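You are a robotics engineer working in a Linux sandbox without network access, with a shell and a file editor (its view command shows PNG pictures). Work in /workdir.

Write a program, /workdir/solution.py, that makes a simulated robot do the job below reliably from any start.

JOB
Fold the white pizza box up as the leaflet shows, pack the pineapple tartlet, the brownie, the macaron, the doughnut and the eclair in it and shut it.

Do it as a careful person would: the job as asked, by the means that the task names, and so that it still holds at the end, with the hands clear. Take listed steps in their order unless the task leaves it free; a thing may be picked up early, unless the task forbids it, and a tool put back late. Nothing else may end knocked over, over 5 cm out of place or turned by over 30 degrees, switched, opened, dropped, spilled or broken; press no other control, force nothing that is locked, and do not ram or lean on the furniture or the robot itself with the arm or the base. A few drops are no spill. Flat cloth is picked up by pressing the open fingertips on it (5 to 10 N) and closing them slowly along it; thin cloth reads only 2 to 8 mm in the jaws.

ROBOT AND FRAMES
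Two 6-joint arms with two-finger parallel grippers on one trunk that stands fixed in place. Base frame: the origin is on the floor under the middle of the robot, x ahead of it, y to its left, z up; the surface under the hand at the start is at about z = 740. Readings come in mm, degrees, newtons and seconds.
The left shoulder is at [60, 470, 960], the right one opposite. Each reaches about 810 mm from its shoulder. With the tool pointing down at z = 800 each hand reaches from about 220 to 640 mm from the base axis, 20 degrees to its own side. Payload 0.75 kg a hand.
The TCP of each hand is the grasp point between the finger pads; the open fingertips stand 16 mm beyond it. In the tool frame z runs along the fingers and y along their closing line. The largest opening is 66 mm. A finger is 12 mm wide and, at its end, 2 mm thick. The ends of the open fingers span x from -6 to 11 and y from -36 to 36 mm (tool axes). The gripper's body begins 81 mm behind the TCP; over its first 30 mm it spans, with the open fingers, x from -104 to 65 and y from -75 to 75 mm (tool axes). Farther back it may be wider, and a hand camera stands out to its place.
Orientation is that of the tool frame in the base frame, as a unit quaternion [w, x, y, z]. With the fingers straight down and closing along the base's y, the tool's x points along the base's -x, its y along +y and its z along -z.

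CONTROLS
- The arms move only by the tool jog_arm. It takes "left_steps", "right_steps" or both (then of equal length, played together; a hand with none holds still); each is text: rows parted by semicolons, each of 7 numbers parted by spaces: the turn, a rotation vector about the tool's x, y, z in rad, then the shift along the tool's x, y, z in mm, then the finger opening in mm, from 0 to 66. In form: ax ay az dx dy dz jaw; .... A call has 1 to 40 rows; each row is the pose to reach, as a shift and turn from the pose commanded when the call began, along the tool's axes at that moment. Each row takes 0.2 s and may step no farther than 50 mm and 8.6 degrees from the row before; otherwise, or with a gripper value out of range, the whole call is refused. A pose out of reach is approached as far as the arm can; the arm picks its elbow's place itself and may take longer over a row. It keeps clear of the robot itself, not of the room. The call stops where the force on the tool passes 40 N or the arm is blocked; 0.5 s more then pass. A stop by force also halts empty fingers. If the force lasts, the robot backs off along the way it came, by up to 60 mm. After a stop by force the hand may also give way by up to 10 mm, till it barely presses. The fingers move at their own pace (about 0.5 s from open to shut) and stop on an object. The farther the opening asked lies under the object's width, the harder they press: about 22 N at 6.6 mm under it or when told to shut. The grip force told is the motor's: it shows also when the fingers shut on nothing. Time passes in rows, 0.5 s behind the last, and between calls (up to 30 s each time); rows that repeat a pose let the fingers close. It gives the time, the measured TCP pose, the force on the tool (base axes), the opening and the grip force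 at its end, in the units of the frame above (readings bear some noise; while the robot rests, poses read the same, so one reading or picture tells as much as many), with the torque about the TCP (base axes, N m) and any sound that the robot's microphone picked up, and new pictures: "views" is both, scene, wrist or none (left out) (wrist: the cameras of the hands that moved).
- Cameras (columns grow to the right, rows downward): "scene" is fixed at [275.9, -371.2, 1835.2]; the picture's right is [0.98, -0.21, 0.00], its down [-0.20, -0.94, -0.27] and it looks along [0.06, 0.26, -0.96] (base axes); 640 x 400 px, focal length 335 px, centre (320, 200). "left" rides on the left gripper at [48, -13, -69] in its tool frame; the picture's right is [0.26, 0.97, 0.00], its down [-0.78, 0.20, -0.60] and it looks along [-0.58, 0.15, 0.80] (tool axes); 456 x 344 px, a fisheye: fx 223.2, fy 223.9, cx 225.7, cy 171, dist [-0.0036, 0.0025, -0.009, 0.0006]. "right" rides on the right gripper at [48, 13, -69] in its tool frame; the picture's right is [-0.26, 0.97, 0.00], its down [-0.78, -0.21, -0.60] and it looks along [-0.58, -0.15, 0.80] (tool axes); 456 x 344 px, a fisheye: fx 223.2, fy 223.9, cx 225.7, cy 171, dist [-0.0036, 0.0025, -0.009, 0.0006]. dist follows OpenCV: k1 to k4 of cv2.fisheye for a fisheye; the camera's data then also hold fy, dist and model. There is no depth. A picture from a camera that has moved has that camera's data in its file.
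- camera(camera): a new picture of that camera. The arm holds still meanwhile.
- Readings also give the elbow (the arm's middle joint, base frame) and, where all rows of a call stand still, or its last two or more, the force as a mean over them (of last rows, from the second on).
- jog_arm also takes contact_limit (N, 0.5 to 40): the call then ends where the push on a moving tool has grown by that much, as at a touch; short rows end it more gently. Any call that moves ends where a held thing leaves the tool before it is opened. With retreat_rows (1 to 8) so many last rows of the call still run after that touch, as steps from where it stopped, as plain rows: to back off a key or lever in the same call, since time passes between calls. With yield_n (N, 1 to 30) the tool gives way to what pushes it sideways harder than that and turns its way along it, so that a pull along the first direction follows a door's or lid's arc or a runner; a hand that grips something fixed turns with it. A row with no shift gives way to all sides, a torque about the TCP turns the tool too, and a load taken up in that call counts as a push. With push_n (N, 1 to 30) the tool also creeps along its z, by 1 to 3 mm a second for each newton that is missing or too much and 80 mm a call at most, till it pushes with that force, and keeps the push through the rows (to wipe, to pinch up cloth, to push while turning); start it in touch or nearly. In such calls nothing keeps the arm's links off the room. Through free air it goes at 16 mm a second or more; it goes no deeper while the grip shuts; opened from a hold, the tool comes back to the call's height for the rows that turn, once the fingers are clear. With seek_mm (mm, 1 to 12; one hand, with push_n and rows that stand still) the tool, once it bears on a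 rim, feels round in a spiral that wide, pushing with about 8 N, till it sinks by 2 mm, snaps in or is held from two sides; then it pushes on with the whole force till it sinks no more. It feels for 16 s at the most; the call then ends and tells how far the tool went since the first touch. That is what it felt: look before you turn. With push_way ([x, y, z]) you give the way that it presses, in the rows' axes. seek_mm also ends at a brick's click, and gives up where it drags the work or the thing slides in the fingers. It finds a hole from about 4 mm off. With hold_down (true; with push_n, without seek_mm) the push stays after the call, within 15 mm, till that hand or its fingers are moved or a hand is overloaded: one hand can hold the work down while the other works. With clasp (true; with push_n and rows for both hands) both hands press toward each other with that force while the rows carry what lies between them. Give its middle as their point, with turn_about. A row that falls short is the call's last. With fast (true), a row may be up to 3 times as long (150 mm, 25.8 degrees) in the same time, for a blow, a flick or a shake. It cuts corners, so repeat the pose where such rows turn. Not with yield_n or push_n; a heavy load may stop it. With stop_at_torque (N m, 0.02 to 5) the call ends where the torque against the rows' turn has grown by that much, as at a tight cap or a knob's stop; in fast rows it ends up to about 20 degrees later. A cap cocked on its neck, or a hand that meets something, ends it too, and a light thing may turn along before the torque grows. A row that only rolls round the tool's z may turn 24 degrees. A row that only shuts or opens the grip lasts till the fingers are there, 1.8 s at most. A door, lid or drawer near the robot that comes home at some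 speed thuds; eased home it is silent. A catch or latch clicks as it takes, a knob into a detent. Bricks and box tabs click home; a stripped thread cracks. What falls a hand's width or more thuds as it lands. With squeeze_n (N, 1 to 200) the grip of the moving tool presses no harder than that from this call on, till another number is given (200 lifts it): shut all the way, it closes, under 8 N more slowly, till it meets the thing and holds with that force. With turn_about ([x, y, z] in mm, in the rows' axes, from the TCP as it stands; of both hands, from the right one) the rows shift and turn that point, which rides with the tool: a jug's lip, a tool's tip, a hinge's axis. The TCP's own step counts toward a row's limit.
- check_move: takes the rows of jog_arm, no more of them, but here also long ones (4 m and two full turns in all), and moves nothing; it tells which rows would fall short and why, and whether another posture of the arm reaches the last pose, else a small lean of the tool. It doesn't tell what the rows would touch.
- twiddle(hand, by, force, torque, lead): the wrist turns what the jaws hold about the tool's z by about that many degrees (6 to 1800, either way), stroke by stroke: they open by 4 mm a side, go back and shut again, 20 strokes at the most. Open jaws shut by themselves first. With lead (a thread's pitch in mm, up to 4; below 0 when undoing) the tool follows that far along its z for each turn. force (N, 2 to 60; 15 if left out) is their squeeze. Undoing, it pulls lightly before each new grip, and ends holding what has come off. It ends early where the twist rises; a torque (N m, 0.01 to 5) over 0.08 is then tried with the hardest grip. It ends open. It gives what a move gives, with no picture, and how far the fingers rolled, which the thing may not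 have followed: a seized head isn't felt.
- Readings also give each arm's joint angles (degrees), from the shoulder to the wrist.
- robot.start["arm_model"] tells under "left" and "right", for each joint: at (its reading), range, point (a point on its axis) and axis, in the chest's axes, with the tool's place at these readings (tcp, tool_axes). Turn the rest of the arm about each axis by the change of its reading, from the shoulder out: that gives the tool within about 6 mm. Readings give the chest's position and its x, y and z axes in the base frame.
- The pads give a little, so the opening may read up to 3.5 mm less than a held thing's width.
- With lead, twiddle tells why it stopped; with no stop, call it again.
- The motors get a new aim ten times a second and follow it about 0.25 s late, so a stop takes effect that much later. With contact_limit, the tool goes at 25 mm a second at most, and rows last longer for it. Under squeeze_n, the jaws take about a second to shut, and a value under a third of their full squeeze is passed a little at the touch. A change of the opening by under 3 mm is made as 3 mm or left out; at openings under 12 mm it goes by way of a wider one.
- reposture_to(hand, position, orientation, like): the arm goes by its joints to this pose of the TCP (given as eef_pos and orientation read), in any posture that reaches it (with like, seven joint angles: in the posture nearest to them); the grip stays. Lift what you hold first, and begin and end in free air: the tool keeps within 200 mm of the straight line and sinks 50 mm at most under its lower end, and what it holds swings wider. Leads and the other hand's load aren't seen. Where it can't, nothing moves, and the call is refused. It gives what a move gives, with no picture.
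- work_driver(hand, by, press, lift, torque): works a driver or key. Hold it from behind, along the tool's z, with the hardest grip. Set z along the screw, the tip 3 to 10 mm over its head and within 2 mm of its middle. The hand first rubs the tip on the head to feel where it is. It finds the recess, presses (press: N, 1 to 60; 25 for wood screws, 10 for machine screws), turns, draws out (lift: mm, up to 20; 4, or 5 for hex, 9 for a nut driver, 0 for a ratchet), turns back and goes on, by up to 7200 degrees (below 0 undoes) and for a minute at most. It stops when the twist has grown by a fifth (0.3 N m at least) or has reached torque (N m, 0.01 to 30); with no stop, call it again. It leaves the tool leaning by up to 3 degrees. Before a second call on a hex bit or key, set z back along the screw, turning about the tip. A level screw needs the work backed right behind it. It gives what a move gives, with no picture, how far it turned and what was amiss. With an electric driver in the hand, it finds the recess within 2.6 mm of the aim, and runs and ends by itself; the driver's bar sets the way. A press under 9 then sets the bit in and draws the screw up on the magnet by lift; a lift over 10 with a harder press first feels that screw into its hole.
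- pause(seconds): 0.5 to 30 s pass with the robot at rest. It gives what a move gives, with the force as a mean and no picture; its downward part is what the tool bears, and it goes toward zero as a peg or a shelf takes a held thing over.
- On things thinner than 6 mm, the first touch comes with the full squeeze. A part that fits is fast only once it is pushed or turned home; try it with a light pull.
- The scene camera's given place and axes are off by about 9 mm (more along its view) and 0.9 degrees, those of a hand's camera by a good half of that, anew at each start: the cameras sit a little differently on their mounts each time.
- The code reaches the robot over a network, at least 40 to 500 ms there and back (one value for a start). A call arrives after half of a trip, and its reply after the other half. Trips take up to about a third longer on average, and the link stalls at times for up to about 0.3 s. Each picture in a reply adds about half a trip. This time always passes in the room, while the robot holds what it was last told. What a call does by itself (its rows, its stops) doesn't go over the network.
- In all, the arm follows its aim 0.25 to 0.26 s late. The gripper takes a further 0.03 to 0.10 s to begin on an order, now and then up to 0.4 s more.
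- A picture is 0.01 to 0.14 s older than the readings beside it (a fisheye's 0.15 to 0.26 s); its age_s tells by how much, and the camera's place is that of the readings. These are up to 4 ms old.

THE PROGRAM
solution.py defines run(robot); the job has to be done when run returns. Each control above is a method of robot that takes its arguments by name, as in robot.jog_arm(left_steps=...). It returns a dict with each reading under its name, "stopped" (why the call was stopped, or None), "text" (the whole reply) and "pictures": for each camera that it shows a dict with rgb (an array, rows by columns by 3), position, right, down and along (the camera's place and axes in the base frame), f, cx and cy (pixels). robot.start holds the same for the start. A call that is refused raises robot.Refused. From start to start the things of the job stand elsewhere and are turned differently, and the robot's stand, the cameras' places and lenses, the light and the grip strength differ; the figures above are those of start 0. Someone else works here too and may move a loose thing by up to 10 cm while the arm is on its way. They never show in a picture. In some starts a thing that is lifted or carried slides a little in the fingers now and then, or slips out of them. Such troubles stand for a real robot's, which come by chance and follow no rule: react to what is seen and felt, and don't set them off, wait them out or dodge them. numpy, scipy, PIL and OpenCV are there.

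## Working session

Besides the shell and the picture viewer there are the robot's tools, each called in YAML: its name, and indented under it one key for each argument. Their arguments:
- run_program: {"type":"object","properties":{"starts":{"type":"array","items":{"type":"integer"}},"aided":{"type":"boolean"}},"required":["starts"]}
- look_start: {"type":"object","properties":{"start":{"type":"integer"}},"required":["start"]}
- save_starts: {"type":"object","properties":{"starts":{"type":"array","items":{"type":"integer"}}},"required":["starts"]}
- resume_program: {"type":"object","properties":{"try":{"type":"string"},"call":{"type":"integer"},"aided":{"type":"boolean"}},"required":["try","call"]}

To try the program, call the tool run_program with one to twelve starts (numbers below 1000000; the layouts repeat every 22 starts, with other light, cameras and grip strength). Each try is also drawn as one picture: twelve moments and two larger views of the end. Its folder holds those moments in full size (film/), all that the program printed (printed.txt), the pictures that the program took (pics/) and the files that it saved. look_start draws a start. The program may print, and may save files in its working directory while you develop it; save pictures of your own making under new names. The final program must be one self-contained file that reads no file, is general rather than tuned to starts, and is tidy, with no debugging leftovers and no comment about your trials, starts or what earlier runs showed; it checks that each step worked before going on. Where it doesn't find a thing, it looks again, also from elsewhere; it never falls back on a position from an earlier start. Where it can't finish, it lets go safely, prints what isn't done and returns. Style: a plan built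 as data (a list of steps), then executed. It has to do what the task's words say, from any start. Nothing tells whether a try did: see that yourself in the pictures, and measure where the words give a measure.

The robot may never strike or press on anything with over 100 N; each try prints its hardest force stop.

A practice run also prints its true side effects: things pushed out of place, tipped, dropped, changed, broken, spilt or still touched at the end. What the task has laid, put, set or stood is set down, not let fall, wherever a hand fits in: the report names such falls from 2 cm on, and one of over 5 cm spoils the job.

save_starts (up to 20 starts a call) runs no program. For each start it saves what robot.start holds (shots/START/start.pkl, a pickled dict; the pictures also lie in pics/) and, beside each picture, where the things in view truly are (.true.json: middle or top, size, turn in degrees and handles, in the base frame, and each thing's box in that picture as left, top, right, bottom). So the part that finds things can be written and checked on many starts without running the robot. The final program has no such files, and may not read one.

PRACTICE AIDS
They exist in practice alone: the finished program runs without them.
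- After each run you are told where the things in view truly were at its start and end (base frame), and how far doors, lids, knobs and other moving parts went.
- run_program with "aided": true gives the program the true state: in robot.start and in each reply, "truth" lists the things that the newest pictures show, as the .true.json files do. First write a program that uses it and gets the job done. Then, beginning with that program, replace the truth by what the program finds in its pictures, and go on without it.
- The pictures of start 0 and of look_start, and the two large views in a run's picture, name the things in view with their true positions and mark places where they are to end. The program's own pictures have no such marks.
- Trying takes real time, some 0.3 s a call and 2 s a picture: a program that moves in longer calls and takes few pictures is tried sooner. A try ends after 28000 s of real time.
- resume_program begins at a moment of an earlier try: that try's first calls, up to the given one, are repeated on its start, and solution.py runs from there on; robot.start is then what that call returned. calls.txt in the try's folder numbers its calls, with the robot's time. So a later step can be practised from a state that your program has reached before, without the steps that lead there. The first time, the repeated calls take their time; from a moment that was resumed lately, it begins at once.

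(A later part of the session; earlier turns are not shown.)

View /workdir/v/a.png

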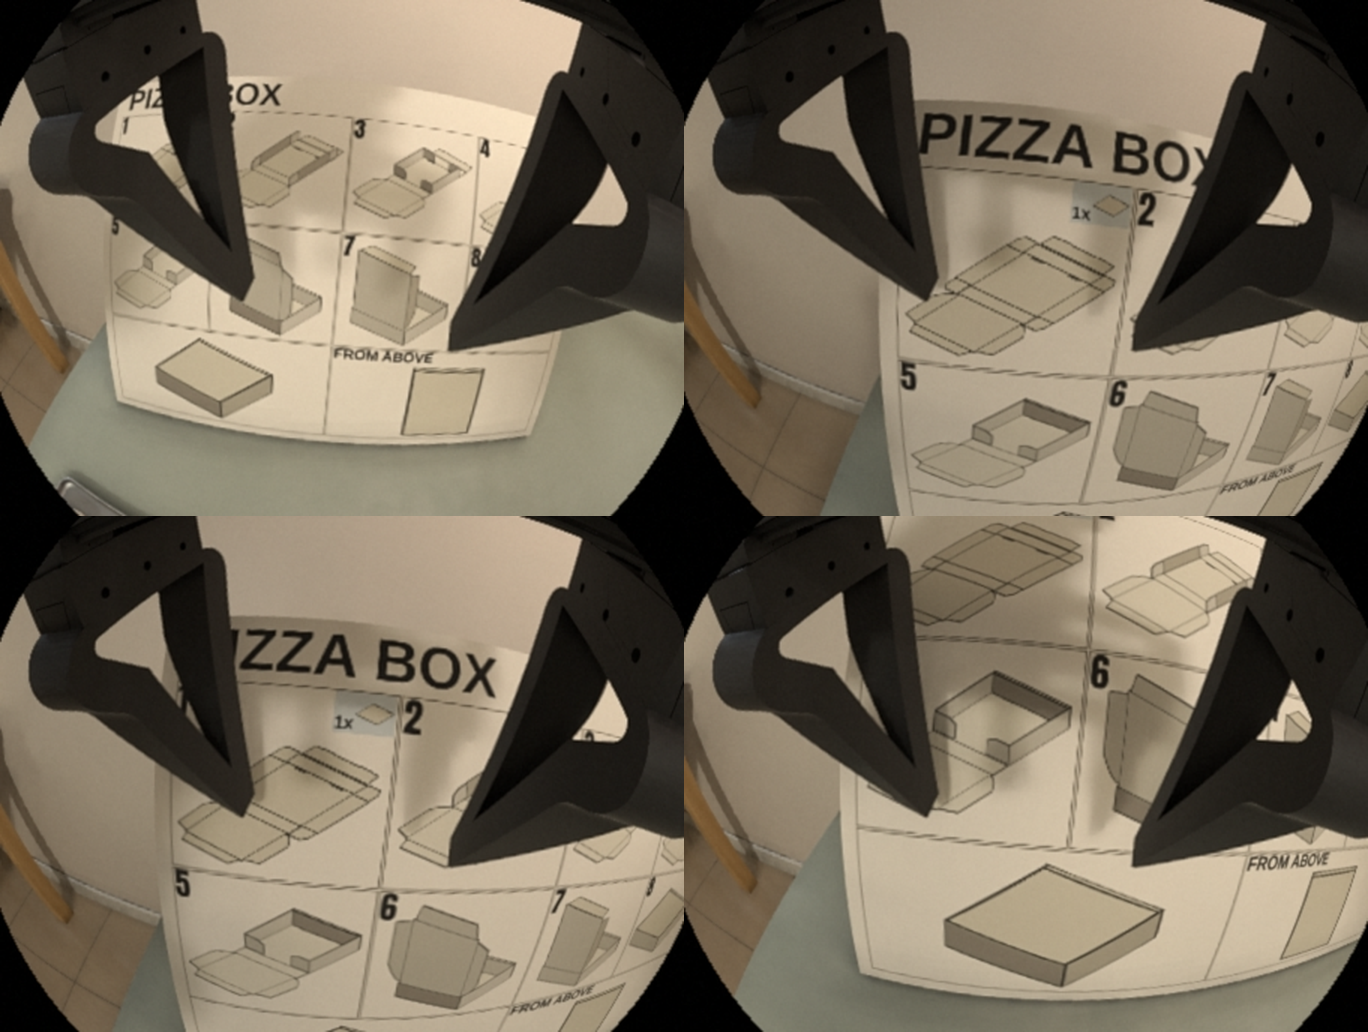

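```bash
cd /workdir && cat > src/kin.py <<'E'
import numpy as np
from scipy.spatial.transform import Rotation as Rot

def rx(a):
    c, s = np.cos(np.radians(a)), np.sin(np.radians(a)); return np.array([[1, 0, 0], [0, c, -s], [0, s, c]])
def ry(a):
    c, s = np.cos(np.radians(a)), np.sin(np.radians(a)); return np.array([[c, 0, s], [0, 1, 0], [-s, 0, c]])
def rz(a):
    c, s = np.cos(np.radians(a)), np.sin(np.radians(a)); return np.array([[c, -s, 0], [s, c, 0], [0, 0, 1]])
def qmat(q): return Rot.from_quat([q[1],q[2],q[3],q[0]]).as_matrix()
def matq(R):
    q=Rot.from_matrix(R).as_quat(); return [float(q[3]),float(q[0]),float(q[1]),float(q[2])]
def rotvec(R): return Rot.from_matrix(R).as_rotvec()
def rotmat(w): return Rot.from_rotvec(w).as_matrix()
def unit(v):
    v=np.asarray(v,float); return v/np.linalg.norm(v)
DOWN=np.diag([-1.,1,-1])
FLANGE=np.array([[0,0,1.],[0,1,0],[-1,0,0]])
UPPER,FORE,HAND,CRANK=305.94,300.0,199.8,11.31
LIM=np.array([[-175,175],[-104,70],[2,178],[-175,175],[-105,126],[-175,175.]])
def shoulder(side): return np.array([60,470. if side=='left' else -470.,960])
def mirror(side): return np.array([-1,1,1,-1,1,-1.]) if side=='left' else np.ones(6)
def fk(side,q,full=False):
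    q=np.asarray(q)*mirror(side)
    S=shoulder(side); R1=rz(q[0])
    E=S+R1@ry(q[1]+CRANK)@[0,0,UPPER]
    R3=R1@ry(q[1]+q[2]-90); W=E+R3@[FORE,0,0]
    R4=R3@rx(q[3]); R5=R4@ry(q[4]); R=R5@rx(q[5])@FLANGE
    p=W+R[:,2]*HAND
    if full:
        ax=np.array([[0,0,1.],R1[:,1],R1[:,1],R3[:,0],R4[:,1],R5[:,0]])*mirror(side)[:,None]
        return p,R,np.array([S,S,E,W,W,W]),ax
    return p,R
def jac(side,q):
    p,R,pts,ax=fk(side,q,True)
    return np.vstack([np.cross(ax,p-pts).T,ax.T])
def ik(side,p,R,near=None):
    d=np.asarray(p)-R[:,2]*HAND-shoulder(side)
    q1=np.degrees(np.arctan2(d[1],d[0])); r=np.hypot(d[0],d[1]); D=np.hypot(r,d[2])
    c=(UPPER**2+D*D-FORE**2)/(2*UPPER*D)
    if abs(c)>=1: return None
    a=np.arctan2(r,d[2])-np.arccos(c)
    phi=np.degrees(np.arctan2(-(d[2]-UPPER*np.cos(a)),r-UPPER*np.sin(a)))
    q2=np.degrees(a)-CRANK; q3=phi+90-q2
    M=(rz(q1)@ry(phi)).T@R@FLANGE.T
    q5=np.degrees(np.arccos(np.clip(M[0,0],-1,1)))
    q4=np.degrees(np.arctan2(M[1,0],-M[2,0])); q6=np.degrees(np.arctan2(M[0,1],M[0,2]))
    q=np.array([q1,q2,q3,q4,q5,q6])*mirror(side)
    if near is not None:
        alt=q+[0,0,0,180,0,180]; alt[4]=-alt[4]
        c=[x+360*np.round((near-x)/360) for x in (q,alt)]
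        q=min(c,key=lambda x:np.abs(x-near).sum())
    return q
E
cat > /tmp/t.py <<'E'
import sys; sys.path.insert(0,'/workdir/src')
from kin import *
import pickle
for i in range(0,22,3):
    d=pickle.load(open(f'/workdir/shots/{i}/start.pkl','rb'))
    for s in ('left','right'):
        m=d['arm_model'][s]; q=np.delete(m['at'],2)
        p,R=fk(s,q); print(s,np.round(p-[0,0,960]-m['tcp'],2),np.round(np.degrees(rotvec(R@np.array(m['tool_axes']))),2),np.round(ik(s,p,R)-q,3))
print(fk('left',[8.4,28.5,93.2,0.8,40.3,-2.1])[0],[566.6, 393.2, 847.5])
print(fk('right',[38.5, 19.5, 88.1, 0.0, 75.0, 38.3])[0],[399.0, -200.0, 932.5])
for p in [(677.2,356.9,973.3),(677.3,339.8,973.7),(676.8,332,973.6),(685.9,257.3,973.3)]: print(ik('left',p,rz(-10)@ry(-18)@DOWN))
E
python3 /tmp/t.py
```

```text
left [ 0.36 -0.14 -0.07] [ 0.    0.04 -0.05] [ 0. -0.  0.  0.  0.  0.]
right [ 0.09  0.36 -0.23] [0.   0.05 0.05] [-0.  0. -0. -0.  0.  0.]
left [ 0.28 -0.25  0.12] [-0.    0.05 -0.05] [-0.  0. -0. -0.  0. -0.]
right [ 0.06  0.3  -0.34] [-0.    0.04  0.04] [ 0. -0.  0.  0.  0.  0.]
left [ 0.33 -0.14 -0.04] [-0.    0.05 -0.04] [ 0.  0. -0.  0.  0.  0.]
right [ 0.08  0.29 -0.36] [-0.    0.04  0.05] [ 0.  0. -0.  0.  0.  0.]
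left [ 0.41 -0.17  0.01] [-0.    0.03 -0.04] [ 0. -0. -0.  0.  0.  0.]
right [ 0.06  0.36 -0.23] [0.   0.04 0.05] [ 0. -0.  0.  0. -0.  0.]
left [ 0.31 -0.24  0.03] [-0.    0.04 -0.04] [ 0. -0. -0.  0.  0.  0.]
right [ 0.08  0.29 -0.29] [-0.01  0.05  0.05] [ 0.  0. -0.  0.  0.  0.]
left [ 0.33 -0.2   0.02] [ 0.    0.05 -0.05] [ 0. -0. -0.  0.  0.  0.]
right [ 0.06  0.25 -0.4 ] [-0.    0.05  0.04] [ 0. -0.  0.  0. -0.  0.]
left [ 0.34 -0.21 -0.06] [ 0.    0.04 -0.05] [ 0. -0.  0. -0.  0.  0.]
right [ 0.03  0.28 -0.27] [0.   0.04 0.05] [ 0.  0. -0. -0.  0.  0.]
left [ 0.4  -0.05 -0.07] [ 0.    0.05 -0.04] [ 0.  0.  0. -0. -0.  0.]
right [ 0.13  0.3  -0.34] [-0.    0.05  0.04] [ 0.  0.  0.  0. -0.  0.]
[567.10227597 393.29377187 847.36260807] [566.6, 393.2, 847.5]
[ 399.33414837 -200.08143063  932.45755845] [399.0, -200.0, 932.5]
[10.42598256 51.79389776 25.70807922 -0.13224391 84.49850297  0.41781268]
[12.11734237 55.13576596 19.10825132 -0.65465694 87.76762563  2.03930136]
[12.89397911 57.24271164 14.94785244 -0.89394868 89.83093418  2.75519915]
None
```

```bash
cd /workdir && cat > build.sh <<'E'
#!/bin/bash
# usage: build.sh a.py b.py ...  -> solution.py
cd /workdir/src; cat "$@" | grep -v '^from \(kin\|arm\|vis\|box\) import' > /workdir/solution.py
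E
chmod +x build.sh; cat > src/e1.py <<'E'
import pickle
class Arm:
    def __init__(s,robot,side):
        s.r=robot; s.side=side; s.jaw=66
    def rows(s,qs):
        out=[]
        for q in qs:
            p,R=fk(s.side,q)
            out.append(list(rotvec(s.R.T@R))+list(s.R.T@(p-s.p))+[s.jaw])
        s.p,s.R,s.q=p,R,q
        return '; '.join(' '.join('%.5f'%x for x in r) for r in out)
def run(robot):
    rng=np.random.default_rng(0)
    A={s:Arm(robot,s) for s in ('left','right')}
    for s,a in A.items():
        a.p=np.array([400,250. if s=='left' else -250.,1000]); a.R=DOWN
        o=robot.reposture_to(hand=s,position=list(a.p),orientation=[0,0,1,0]); a.q=ik(s,a.p,a.R)
    for L in (150,180,200,220,240):
        print(L,ik('right',A['right'].p+[L,0,0],DOWN),robot.check_move(right_steps=f'0 0 0 {-L} 0 0 66')['text'])
    log=[]
    for it in range(100):
        tg={}
        for s,a in A.items():
            sg=1 if s=='left' else -1
            while True:
                if it%4==0:
                    p=np.array([rng.uniform(300,480),sg*rng.uniform(130,300),rng.uniform(850,900)])
                    az=np.degrees(np.arctan2(*(p-shoulder(s))[1::-1]))
                    R=rz(az+rng.uniform(-40,40))@ry(-rng.uniform(0,40))@rz(rng.uniform(-70,70))@DOWN
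                    q=ik(s,p,R)
                else:
                    q=a.q+rng.normal(size=6)*[1.5,1.5,1.5,3,3,3]; p,R=fk(s,q)
                if q is not None and q[2]>40 and q[4]>20 and p[2]>835 and sg*p[1]>110 and p[0]<510: break
            tg[s]=q
        n=max(int(max(np.linalg.norm(fk(s,tg[s])[0]-A[s].p)/20,np.abs(tg[s]-A[s].q).sum()/7))+2 for s in A)
        n=min(n,38)
        q0={s:A[s].q for s in A}
        kw={s+'_steps':A[s].rows([q0[s]+(tg[s]-q0[s])*min(1,k/n) for k in range(1,n+2)]) for s in A}
        o=robot.jog_arm(views='none',**kw)
        if o['stopped']: print(it,o['stopped'])
        log.append((tg,o))
    pickle.dump(log,open('log.pkl','wb'))
E
./build.sh kin.py e1.py
```

```text
(no output)
```

run_program:
  starts: [0]

```text
start 0: the program ran to its end; ended at 280 s after 107 calls; force stops 0; side effects: none; picture: runs/004_start0/film.png
truly, at the start (base frame, mm): white pizza box middle [472.0, -190.0, 741.0], turned 179.0 degrees; pineapple tartlet middle [375.0, 373.0, 756.0], turned 167.0 degrees; white pizza box inside top [472.0, -192.0, 743.0], turned 179.0 degrees; brownie middle [474.0, 351.0, 755.0], turned 179.0 degrees; macaron middle [351.0, 295.0, 756.0], turned 167.0 degrees; doughnut middle [342.0, 216.0, 754.0], turned 167.0 degrees; eclair middle [446.0, 231.0, 755.0], turned 175.0 degrees; white pizza box right front ear middle [348.0, -55.0, 741.0], turned to -0.0 degrees (shut 90.0, open 0.0); baking tray middle [406.0, 286.0, 746.0], turned 167.0 degrees; white pizza box right side middle [345.0, -188.0, 741.0], turned to 0.0 degrees (shut 90.0, open 0.0); white pizza box front wall middle [475.0, -58.0, 741.0], turned to -0.0 degrees (shut 90.0, open 0.0); white pizza box wall top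 middle [476.0, -29.0, 741.0], turned to -0.0 degrees (shut 90.0, open 0.0); white pizza box inner wall middle [476.0, -1.0, 741.0], turned to 0.0 degrees (shut 90.0, open 0.0); white pizza box right back ear middle [343.0, -319.0, 741.0], turned to 0.0 degrees (shut 90.0, open 0.0); white pizza box left front ear middle [602.0, -60.0, 741.0], turned to -0.0 degrees (shut 90.0, open 0.0); white pizza box back wall middle [470.0, -322.0, 741.0], turned to -0.0 degrees (shut 90.0, open 0.0)
truly, at the end (base frame, mm): white pizza box middle [472.0, -190.0, 741.0], turned 179.0 degrees; pineapple tartlet middle [375.0, 373.0, 756.0], turned 167.0 degrees; white pizza box inside top [472.0, -192.0, 743.0], turned 179.0 degrees; brownie middle [474.0, 351.0, 755.0], turned 179.0 degrees; macaron middle [351.0, 295.0, 756.0], turned 167.0 degrees; doughnut middle [342.0, 216.0, 754.0], turned 167.0 degrees; eclair middle [446.0, 231.0, 755.0], turned 175.0 degrees; baking tray middle [406.0, 286.0, 746.0], turned 167.0 degrees; white pizza box right side middle [345.0, -188.0, 741.0], turned to 0.0 degrees (shut 90.0, open 0.0); white pizza box right front ear middle [348.0, -55.0, 741.0], turned to -0.0 degrees (shut 90.0, open 0.0); white pizza box front wall middle [475.0, -58.0, 741.0], turned to -0.0 degrees (shut 90.0, open 0.0); white pizza box wall top middle [476.0, -29.0, 741.0], turned to -0.0 degrees (shut 90.0, open 0.0); white pizza box right back ear middle [343.0, -319.0, 741.0], turned to 0.0 degrees (shut 90.0, open 0.0); white pizza box inner wall middle [476.0, -1.0, 741.0], turned to 0.0 degrees (shut 90.0, open 0.0); white pizza box back wall middle [470.0, -322.0, 741.0], turned to -0.0 degrees (shut 90.0, open 0.0); white pizza box left side middle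 [600.0, -193.0, 741.0], turned to 0.0 degrees (shut 90.0, open 0.0)
truly, parts that move: white pizza box right front ear turns from 90 (shut) to 0 (open) degrees: -0 at the start, -0 to -0 on the way, -0 at the end; white pizza box right side turns from 90 (shut) to 0 (open) degrees: 0 at the start, 0 to 0 on the way, 0 at the end; white pizza box front wall turns from 90 (shut) to 0 (open) degrees: -0 at the start, -0 to -0 on the way, -0 at the end; white pizza box wall top turns from 90 (shut) to 0 (open) degrees: -0 at the start, -0 to -0 on the way, -0 at the end; white pizza box inner wall turns from 90 (shut) to 0 (open) degrees: 0 at the start, 0 to 0 on the way, 0 at the end; white pizza box right back ear turns from 90 (shut) to 0 (open) degrees: 0 at the start, 0 to 0 on the way, 0 at the end; white pizza box left front ear turns from 90 (shut) to 0 (open) degrees: -0 at the start, -0 to -0 on the way, -0 at the end; white pizza box back wall turns from 90 (shut) to 0 (open) degrees: -0 at the start, -0 to -0 on the way, -0 at the end
150 [ 24.17910715  40.87957678  39.09156704   0.         100.02885618
  24.17910715] every row is in reach
180 None right hand would fall short: row 1 (row 1: the arm is stretched; short by 9.0 mm and 0.0 degrees; no clear posture reaches the last pose from here; it does with the tool turned by [21.0, -21.0, 0.0] degrees about the base axes)
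200 None right hand would fall short: row 1 (row 1: the arm is stretched; short by 29.0 mm and 0.0 degrees; no clear posture reaches the last pose from here; it does with the tool turned by [21.0, -21.0, 0.0] degrees about the base axes)
220 None right hand would fall short: row 1 (row 1: the arm is stretched; short by 48.0 mm and 0.0 degrees; no clear posture reaches the last pose from here; it does with the tool turned by [21.0, -21.0, 0.0] degrees about the base axes)
240 None right hand would fall short: row 1 (row 1: the arm is stretched; short by 69.0 mm and 0.0 degrees; no clear posture reaches the last pose from here)
```

```bash
cd /workdir; cat > /tmp/t.py <<'E'
import sys; sys.path.insert(0,'/workdir/src')
from kin import *
import pickle
np.set_printoptions(precision=2,suppress=True,linewidth=160)
log=pickle.load(open('/workdir/runs/004_start0/log.pkl','rb'))
for s in ('left','right'):
    qc=np.array([t[s] for t,o in log]); qm=np.array([np.delete(o[s+'_joint angles'],2) for t,o in log])
    e=qm-qc; dq=np.diff(qm,axis=0); dc=np.diff(qc,axis=0); e=e[1:]
    tau=np.array([jac(s,q).T@np.r_[np.array(o[s+'_ft_force'])/1000,o[s+'_torque']] for q,(t,o) in zip(qm,log)])[1:]
    print(s)
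    for j in range(6):
        up=dq[:,j]>.25; dn=dq[:,j]<-.25
        k=np.polyfit(e[:,j],tau[:,j],1)
        print(j,'up %.2f+-%.2f'%(e[up,j].mean(),e[up,j].std()),'dn %.2f+-%.2f'%(e[dn,j].mean(),e[dn,j].std()),'tau up %.2f+-%.2f dn %.2f+-%.2f'%(tau[up,j].mean(),tau[up,j].std(),tau[dn,j].mean(),tau[dn,j].std()),'kp Nm/deg',k,'res',np.std(tau[:,j]-np.polyval(k,e[:,j])).round(2))
    if s=='left':
        for i in range(24): print(dc[i],dq[i],e[i])
E
python3 /tmp/t.py
```

```text
left
0 up -0.11+-0.12 dn 0.15+-0.11 tau up -0.20+-0.34 dn 0.26+-0.37 kp Nm/deg [ 0.76 -0.  ] res 0.39
1 up 0.15+-0.16 dn 2.07+-0.31 tau up -0.46+-1.15 dn 1.17+-0.74 kp Nm/deg [ 0.87 -0.68] res 0.98
2 up -0.15+-0.14 dn 0.58+-0.18 tau up -2.22+-0.92 dn 2.85+-0.97 kp Nm/deg [ 5.76 -1.09] res 1.16
3 up -0.19+-0.34 dn 0.06+-0.32 tau up -0.08+-0.18 dn 0.04+-0.15 kp Nm/deg [ 0.13 -0.01] res 0.17
4 up -0.13+-0.22 dn 0.28+-0.19 tau up 0.08+-1.48 dn -0.32+-1.20 kp Nm/deg [-0.34 -0.14] res 1.35
5 up -0.16+-0.36 dn 0.13+-0.33 tau up -0.01+-0.07 dn 0.02+-0.07 kp Nm/deg [0.03 0.  ] res 0.07
[-3.49 -0.33 -1.87 -2.2  -1.63 -0.95] [-3.5  0.  -1.1 -1.7 -1.6 -1.3] [ 0.12  0.78  0.48 -0.32  0.23  0.26]
[ 1.36  0.14 -1.12 -2.77 -1.37  0.66] [ 1.   0.  -0.9 -2.3 -1.3  0.1] [-0.24  0.64  0.69  0.14  0.3  -0.3 ]
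[-0.98 -0.19  1.18  4.48 -3.78  4.54] [-0.6  0.   0.3  4.2 -3.8  4.6] [ 0.14  0.84 -0.18 -0.14  0.28 -0.24]
[   0.71  -29.49   34.96    7.14   -5.2  -116.56] [   0.4  -28.5   34.8    7.3   -5.2 -116.5] [-0.17  1.83 -0.34  0.03  0.28 -0.18]
[-0.65 -1.75  2.61 -1.49  0.99 -0.78] [-0.1 -2.   2.9 -0.9  0.2 -0.9] [ 0.39  1.58 -0.05  0.61 -0.5  -0.31]
[ 1.51 -0.93  2.73 -3.96 -1.98  2.81] [ 1.3 -1.1  2.7 -4.6 -1.7  3.3] [ 0.18  1.41 -0.08 -0.02 -0.22  0.19]
[-0.43  2.36 -0.65 -2.21  0.75  3.09] [-0.1  0.7  0.  -2.7  0.6  3.5] [ 0.51 -0.25  0.57 -0.52 -0.37  0.59]
[ 13.69  23.11 -38.91 -46.15  32.93 201.99] [ 13.   23.4 -38.9 -45.3  33.3 201. ] [-0.17  0.04  0.58  0.34  0.01 -0.39]
[ 1.04 -1.14  2.13  2.18  2.53  3.49] [1.2 0.  1.3 1.5 2.6 3.7] [-0.01  1.17 -0.25 -0.34  0.08 -0.19]
[-2.13  0.39 -0.85 -3.09 -3.13  0.81] [-2.   0.   0.  -2.4 -3.   0.6] [ 0.12  0.79  0.6   0.35  0.2  -0.39]
[-3.55  1.84  0.51  1.27  1.11  1.15] [-3.5  1.2 -0.1  1.   0.6  1.2] [ 0.17  0.14 -0.01  0.07 -0.31 -0.34]
[  4.06   9.66 -21.47  -2.69   5.72  15.91] [  3.7   9.9 -21.   -2.4   6.1  16. ] [-0.19  0.39  0.46  0.37  0.07 -0.25]
[2.47 1.38 1.6  0.14 2.75 1.11] [ 2.3  1.2  0.9 -0.1  2.6  0.8] [-0.37  0.21 -0.24  0.13 -0.08 -0.57]
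[-0.31 -1.56  0.92 -0.6  -1.31  1.56] [ 0.1  0.   1.  -0.6 -1.1  1.8] [ 0.04  1.78 -0.16  0.13  0.13 -0.33]
[ 1.63 -0.08 -0.42  4.93 -3.85 -1.76] [ 1.4 -0.1  0.   4.7 -3.9 -1.4] [-0.19  1.75  0.26 -0.1   0.08  0.03]
[  -3.54  -21.54   31.25   10.87  -18.01 -189.81] [  -3.3  -21.2   30.9   11.   -17.9 -190. ] [ 0.06  2.09 -0.09  0.02  0.19 -0.16]
[-0.29  0.85 -0.01 -1.68 -2.6   9.2 ] [-0.3  0.   0.1 -1.6 -2.6  8.9] [ 0.05  1.24  0.03  0.11  0.2  -0.46]
[ 1.5  -0.23 -0.71 -3.01 -2.1  -4.42] [ 1.4 -0.1 -0.2 -3.1 -2.3 -3.9] [-0.05  1.37  0.53  0.02 -0.    0.06]
[-4.66 -1.71  1.95 -1.04  2.56 -1.47] [-4.3 -1.3  1.2 -1.3  2.7 -1.2] [ 0.31  1.79 -0.21 -0.24  0.13  0.33]
[-5.09  3.57  2.16  0.97 -6.92 83.32] [-5.3  1.8  2.1  1.1 -6.5 82.6] [ 0.09  0.01 -0.27 -0.12  0.55 -0.39]
[-1.46 -0.03  0.05 -2.23 -3.86  4.27] [-1.6  0.2  0.2 -2.  -4.1  4.3] [-0.05  0.25 -0.12  0.12  0.31 -0.36]
[-1.61 -1.5  -0.96  2.2  -3.51 -4.3 ] [-1.2  0.  -0.2  1.2 -3.6 -3. ] [ 0.36  1.75  0.64 -0.88  0.22  0.94]
[ -1.89   1.25   1.8    1.91   1.68 -11.32] [ -2.1   0.    1.1   2.8   1.1 -12.3] [ 0.15  0.5  -0.07  0.01 -0.35 -0.04]
[ 20.15   4.88 -14.35 -12.33  11.42  88.41] [ 19.9   4.6 -13.9 -12.1  12.   88.3] [-0.1   0.22  0.38  0.24  0.23 -0.15]
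right
0 up -0.18+-0.11 dn 0.08+-0.11 tau up -0.28+-0.37 dn 0.23+-0.34 kp Nm/deg [0.91 0.05] res 0.38
1 up 0.22+-0.13 dn 2.22+-0.21 tau up -0.20+-1.01 dn 1.21+-0.90 kp Nm/deg [ 0.8  -0.48] res 0.97
2 up -0.25+-0.15 dn 0.52+-0.16 tau up -2.49+-0.82 dn 2.67+-1.08 kp Nm/deg [ 5.77 -0.55] res 1.32
3 up -0.10+-0.27 dn 0.23+-0.29 tau up -0.05+-0.14 dn 0.04+-0.15 kp Nm/deg [ 0.14 -0.01] res 0.15
4 up -0.15+-0.21 dn 0.34+-0.19 tau up 0.37+-1.58 dn -0.02+-1.31 kp Nm/deg [-0.12  0.17] res 1.44
5 up -0.37+-0.31 dn 0.03+-0.30 tau up -0.01+-0.06 dn 0.01+-0.07 kp Nm/deg [0. 0.] res 0.06
```

```bash
cd /workdir && cat > src/cam.py <<'E'
import cv2
class Cam:
    """A picture with its camera: R's columns are the picture's right, down and the view direction."""
    def __init__(s,d):
        s.rgb=d.get('rgb'); s.p=np.array(d['position'],float)
        U,_,V=np.linalg.svd(np.array([d['right'],d['down'],d['along']],float).T); s.R=U@V
        s.f=np.array([d['f'],d.get('fy',d['f'])]); s.c=np.array([d['cx'],d['cy']])
        s.fish=d.get('model')=='fisheye'; s.k=np.array(d.get('dist',[0,0,0,0]),float)
    def local(s,X):
        if not s.fish: return X[...,:2]/np.maximum(X[...,2:],1e-6)*s.f+s.c
        r=np.hypot(X[...,0],X[...,1])+1e-9; t=np.arctan2(r,X[...,2]); t2=np.minimum(t,1.3)**2
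        td=t*(1+t2*(s.k[0]+t2*(s.k[1]+t2*(s.k[2]+t2*s.k[3]))))
        return X[...,:2]*(td/r)[...,None]*s.f+s.c
    def project(s,P): return s.local((np.asarray(P,float)-s.p)@s.R)
    def ray_local(s,uv):
        m=(np.asarray(uv,float)-s.c)/s.f
        if not s.fish:
            v=np.concatenate([m,np.ones_like(m[...,:1])],-1); return v/np.linalg.norm(v,axis=-1,keepdims=True)
        td=np.linalg.norm(m,axis=-1)+1e-9; t=td.copy()
        for _ in range(5):
            t2=t*t; t=td/(1+t2*(s.k[0]+t2*(s.k[1]+t2*(s.k[2]+t2*s.k[3]))))
        return np.concatenate([m*(np.sin(t)/td)[...,None],np.cos(t)[...,None]],-1)
    def ray(s,uv): return s.ray_local(uv)@s.R.T
    def ground(s,uv,z):
        r=s.ray(uv); return s.p+r*((z-s.p[2])/r[...,2])[...,None]
E
cat > dev.py <<'E'
import sys,json,pickle,glob,os
import numpy as np, cv2
from PIL import Image, ImageDraw
np.set_printoptions(precision=2,suppress=True,linewidth=170)
def use(*names,g=None):
    for n in names: exec(compile(open(f'/workdir/src/{n}.py').read(),n,'exec'),g)
use('kin','cam',g=globals())
def pic(path):
    d=json.load(open(path.replace('.png','')+'.json')); d['rgb']=np.array(Image.open(path.replace('.png','')+'.png').convert('RGB')); return d
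def load(path): return Cam(pic(path))
def sheet(ims,cols,out='/workdir/v/a.png',scale=1.0):
    ims=[cv2.resize(i,None,fx=scale,fy=scale,interpolation=cv2.INTER_CUBIC if scale>1 else cv2.INTER_AREA) if scale!=1 else i for i in ims]
    h=max(i.shape[0] for i in ims); w=max(i.shape[1] for i in ims)
    W=np.zeros((h*((len(ims)+cols-1)//cols),w*cols,3),np.uint8)
    for k,i in enumerate(ims): W[h*(k//cols):h*(k//cols)+i.shape[0],w*(k%cols):w*(k%cols)+i.shape[1]]=i
    Image.fromarray(W).save(out)
def rundir(n): return glob.glob(f'/workdir/runs/{int(n):03d}_*')[0]
E
cat > /tmp/t.py <<'E'
import sys; sys.path.insert(0,'/workdir')
from dev import *
r=rundir(3)
sheet([pic(f'{r}/pics/{n}_right')['rgb'] for n in ('019','020','021','022')],2,scale=1.7)
E
python3 /tmp/t.py
```

```text
(no output)
```

View /workdir/v/a.png

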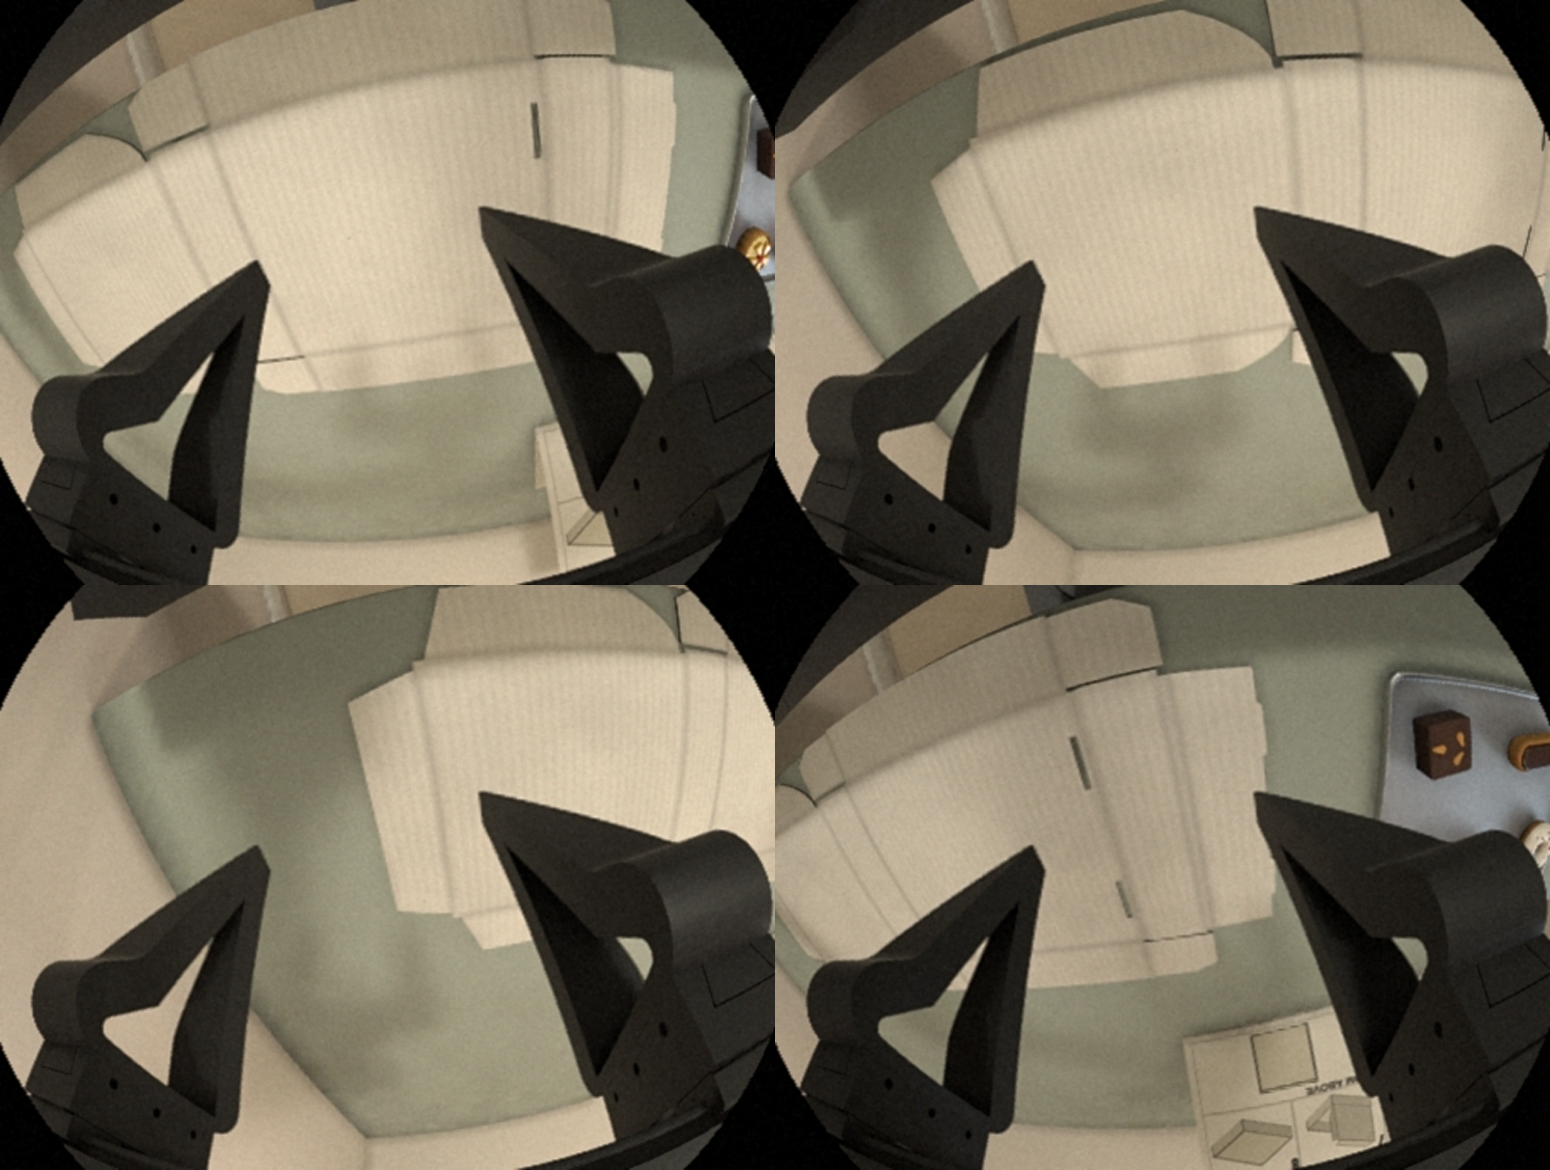

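```bash
cd /workdir && cat >> dev.py <<'E'
def truth(i):
    T={}
    for c in ['scene','left','right']:
        for t in json.load(open(f'/workdir/shots/{i}/pics/000_{c}.true.json'))['things']: T[t['name'].replace('white pizza ','')]=t
    return T
def rectify(cam,c,yaw,z=742.5,ur=(-180,180),vr=(-440,250),s=2.):
    v,u=np.meshgrid(np.arange(vr[1],vr[0],-1/s),np.arange(ur[1],ur[0],-1/s))
    P=np.stack([u,v,0*u],-1)@rz(yaw).T+[c[0],c[1],z]
    uv=cam.project(P).astype(np.float32)
    return cv2.remap(cam.rgb,uv[...,0],uv[...,1],cv2.INTER_CUBIC)
E
cat > /tmp/t.py <<'E'
import sys; sys.path.insert(0,'/workdir')
from dev import *
acc={}
for i in range(22):
    T=truth(i); b=T['box']
    ax=np.mean([np.array(T['box left front ear']['pivot'])-T['box right front ear']['pivot']],0) if 'box left front ear' in T else None
    yaw=np.degrees(np.arctan2(ax[1],ax[0])) if ax is not None else b['yaw']-180
    for n,t in T.items():
        if 'pivot' in t:
            acc.setdefault(n,[]).append(np.r_[rz(-yaw)@(np.array(t['pivot'])-b['centre']),rz(-yaw)@(np.array(t['centre'])-b['centre']),rz(-yaw)@(np.array(t.get('handles',[b['centre']])[0])-b['centre'])])
for n,v in acc.items(): print(n,len(v),np.mean(v,0))
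r=rundir(3)
ims=[rectify(load(f'{r}/pics/021_scene'),(362,-108),-1.2), rectify(load('shots/19/pics/000_scene'),(438,-189),16)]
sheet(ims,1)
E
python3 /tmp/t.py
```

```text
box right front ear 22 [-127.67  103.28    0.   -126.92  132.5     0.   -122.59  155.19    0.  ]
box right side 22 [-101.58    0.11    0.   -127.19    0.12    0.      0.      0.      0.  ]
box front wall 22 [  0.08 106.63   0.     0.   132.4    0.     0.     0.     0.  ]
box wall top 22 [  0.19 157.64   0.     0.08 161.14   0.     0.     0.     0.  ]
box inner wall 22 [  0.04 164.44   0.     0.15 189.58   0.     0.05 206.67   0.  ]
box right back ear 18 [-127.67 -103.05    0.   -127.04 -131.45    0.   -122.85 -153.53    0.  ]
box left front ear 14 [127.7  103.25   0.   127.09 132.46   0.   116.87 155.34   0.  ]
box back wall 18 [  -0.02 -106.57    0.     -0.01 -132.22    0.      0.      0.      0.  ]
box left side 14 [101.45  -0.09   0.   127.17   0.     0.     0.     0.     0.  ]
box right lid wing 2 [ -97.08 -259.45    0.   -117.04 -262.87    0.   -131.77 -274.38    0.  ]
```

View /workdir/v/a.png

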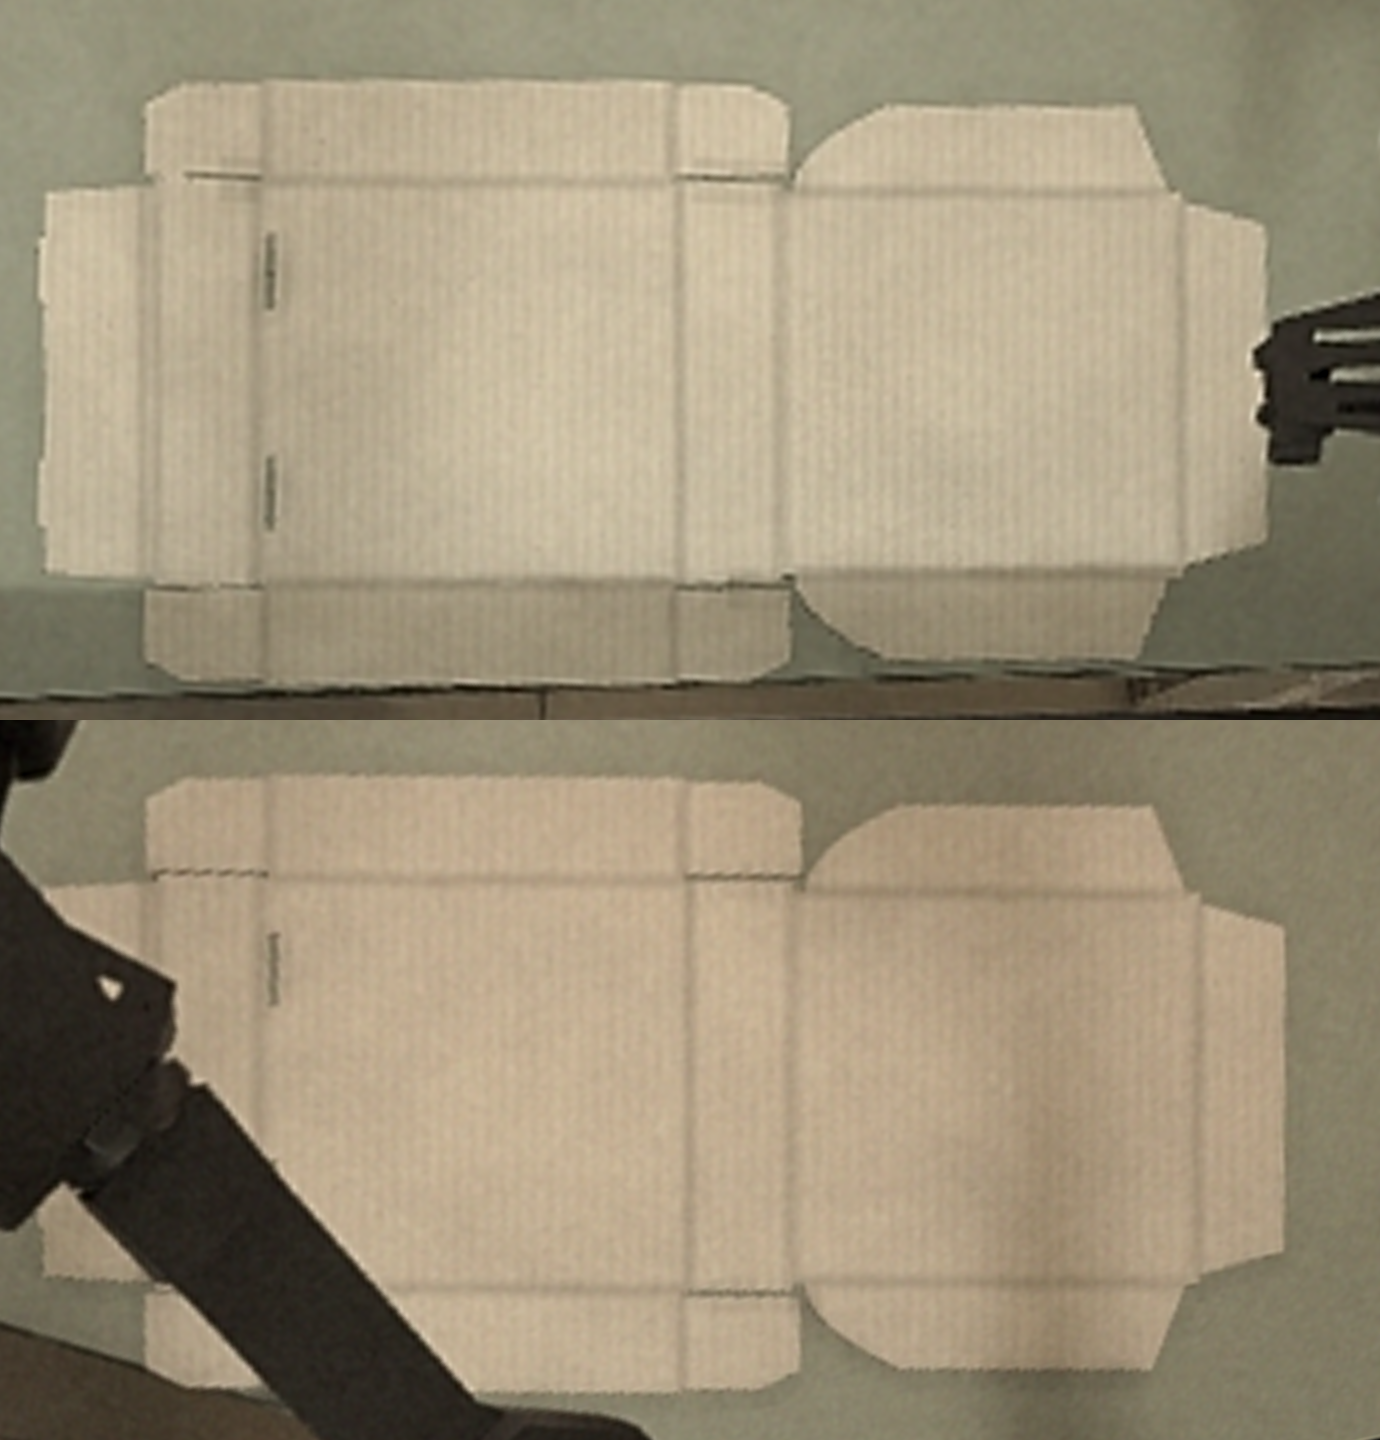

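```bash
cd /workdir && cat > /tmp/t.py <<'E'
import sys; sys.path.insert(0,'/workdir')
from dev import *
log=pickle.load(open('/workdir/runs/004_start0/log.pkl','rb'))
def grav(s,q):
    p,R,pts,ax=fk(s,q,True)
    ms=[(0.8,pts[1]+(pts[2]-pts[1])*.68),(0.79,pts[2]+(pts[3]-pts[2])*.37),(0.42,pts[3]-(pts[3]-pts[2])*.17),(0.115,pts[3]+R[:,2]*47),(0.75,pts[3]+R[:,2]*110)]
    first=[0,0,1,2,3,4]
    return np.array([sum(ax[j]@np.cross((c-pts[j])/1000,[0,0,-9.81*m]) for m,c in ms[first[j]:]) for j in range(6)])
for s in ('left','right'):
    qc=np.array([t[s] for t,o in log]); qm=np.array([np.delete(o[s+'_joint angles'],2) for t,o in log])
    e=qm-qc; dq=np.diff(qm,axis=0); dc=np.diff(qc,axis=0); e=e[1:]
    G=np.array([grav(s,q) for q in qm[1:]])
    for j in (1,2,4):
        for nm,m in (('up',dq[:,j]>.35),('dn',dq[:,j]<-.35)):
            k=np.polyfit(G[m,j],e[m,j],1); print(s,j,nm,m.sum(),k,np.std(e[m,j]-np.polyval(k,G[m,j])).round(2),G[m,j].min().round(1),G[m,j].max().round(1))
    # force reading against joint error
    F=np.array([np.r_[o[s+'_ft_force'],o[s+'_torque']] for t,o in log])[1:]
    tau=np.array([jac(s,q).T@np.r_[f[:3]/1000,f[3:]] for q,f in zip(qm[1:],F)])
    for i in range(8): print(e[i],tau[i],F[i],G[i])
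E
python3 /tmp/t.py
```

```text
left 1 up 25 [ 0.1  -0.59] 0.11 3.3 9.2
left 1 dn 26 [0.22 0.75] 0.11 3.3 8.1
left 2 up 45 [ 0.07 -0.4 ] 0.14 3.3 4.1
left 2 dn 26 [0.03 0.47] 0.18 3.5 4.1
left 4 up 39 [ 0.03 -0.15] 0.22 -0.0 0.4
left 4 dn 53 [0.51 0.18] 0.18 -0.0 0.4
[ 0.12  0.78  0.48 -0.32  0.23  0.26] [ 0.67  0.99  2.97 -0.24  1.43  0.11] [-7.    3.2  -0.1  -0.09  0.18  0.  ] [ 0.    7.82  3.67 -0.24  0.09 -0.  ]
[-0.24  0.64  0.69  0.14  0.3  -0.3 ] [ 0.37  0.29  2.21 -0.33  1.25 -0.05] [-5.6   3.5   1.3   0.04  0.23 -0.18] [ 0.    7.89  3.73 -0.23  0.13  0.  ]
[ 0.14  0.84 -0.18 -0.14  0.28 -0.24] [-0.82 -1.31 -2.15  0.07 -0.7  -0.11] [ 4.8  -0.7   2.2   0.09  0.19 -0.22] [ 0.    7.93  3.77 -0.22  0.15  0.  ]
[-0.17  1.83 -0.34  0.03  0.28 -0.18] [-0.91  0.87 -2.39  0.22 -1.23  0.02] [ 9.8  -3.6  -4.8  -0.05  0.21 -0.11] [ 0.    3.91  3.44 -0.18  0.09 -0.  ]
[ 0.39  1.58 -0.05  0.61 -0.5  -0.31] [-0.77  0.61 -2.45  0.28 -1.39  0.06] [ 8.9  -4.3  -5.    0.01 -0.07  0.11] [ 0.    3.57  3.37 -0.18  0.09 -0.  ]
[ 0.18  1.41 -0.08 -0.02 -0.22  0.19] [-0.45 -0.28 -3.29  0.28 -1.12 -0.03] [ 8.8  -4.4  -1.5   0.02  0.24 -0.15] [ 0.    3.31  3.26 -0.15  0.12  0.  ]
[ 0.51 -0.25  0.57 -0.52 -0.37  0.59] [ 0.41  0.21  2.28 -0.16  0.9   0.03] [-6.2   2.7   1.3   0.   -0.11  0.09] [ 0.    3.34  3.2  -0.14  0.13 -0.  ]
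[-0.17  0.04  0.58  0.34  0.01 -0.39] [-0.19  0.59  3.51  0.07  1.8   0.03] [-7.6   7.1   0.2  -0.27 -0.13  0.03] [0.   6.92 3.67 0.01 0.01 0.  ]
right 1 up 36 [ 0.1 -0.5] 0.11 6.1 8.6
right 1 dn 22 [0.22 0.85] 0.07 4.4 8.7
right 2 up 31 [ 0.08 -0.57] 0.15 3.0 4.2
right 2 dn 40 [-0.03  0.61] 0.16 3.4 4.3
right 4 up 40 [ 0.56 -0.2 ] 0.21 -0.1 0.4
right 4 dn 47 [0.37 0.27] 0.19 0.0 0.4
[-0.05  0.51 -0.11 -0.06  0.1  -0.  ] [-0.17 -1.34 -1.54  0.16 -0.05 -0.08] [2.2  0.1  3.4  0.04 0.28 0.28] [ 0.    6.51  3.53 -0.24  0.04 -0.  ]
[ 0.17  0.83  0.13 -0.18 -0.04  0.03] [ 0.56  0.14  0.87 -0.17  0.22 -0.06] [-2.9   0.2  -0.2  -0.18 -0.26 -0.14] [ 0.    6.51  3.53 -0.25  0.02 -0.  ]
[ 0.05  0.06 -0.17 -0.54 -0.32  0.65] [-0.49 -1.67 -1.66  0.31 -0.6   0.04] [ 1.4   0.2   3.3  -0.07 -0.27 -0.23] [ 0.    6.48  3.44 -0.27 -0.03  0.  ]
[-0.38  0.23  0.55  0.44 -0.05 -0.88] [ 0.18  1.01  4.14 -0.02  2.05  0.05] [-8.8  -8.3  -0.6   0.27 -0.24 -0.07] [ 0.    7.74  3.86 -0.05  0.11  0.  ]
[-0.26  0.05 -0.1   0.26 -0.11 -0.33] [-0.22 -2.27 -1.81 -0.02 -0.24  0.01] [ 1.4   0.7   5.3  -0.04  0.17  0.  ] [0.   7.83 3.74 0.01 0.08 0.  ]
[-0.04  0.2  -0.07 -0.03  0.26 -0.3 ] [ 0.19 -2.18 -1.82  0.02 -0.15 -0.04] [ 1.2   1.7   5.4  -0.28  0.22  0.05] [ 0.    7.87  3.65 -0.02  0.08 -0.  ]
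[-0.18  1.08  0.34  0.28  0.15 -0.37] [-0.44  0.51  0.81 -0.04  0.43  0.05] [-0.4  -1.7  -0.5  -0.03  0.15 -0.04] [0.   7.95 3.72 0.01 0.08 0.  ]
[-0.34  1.15  0.29  0.99  0.3  -0.84] [-0.08  1.25  1.59  0.34  0.75  0.05] [-1.9  -1.5  -1.6  -0.24  0.16 -0.18] [0.   8.15 3.93 0.26 0.13 0.  ]
```

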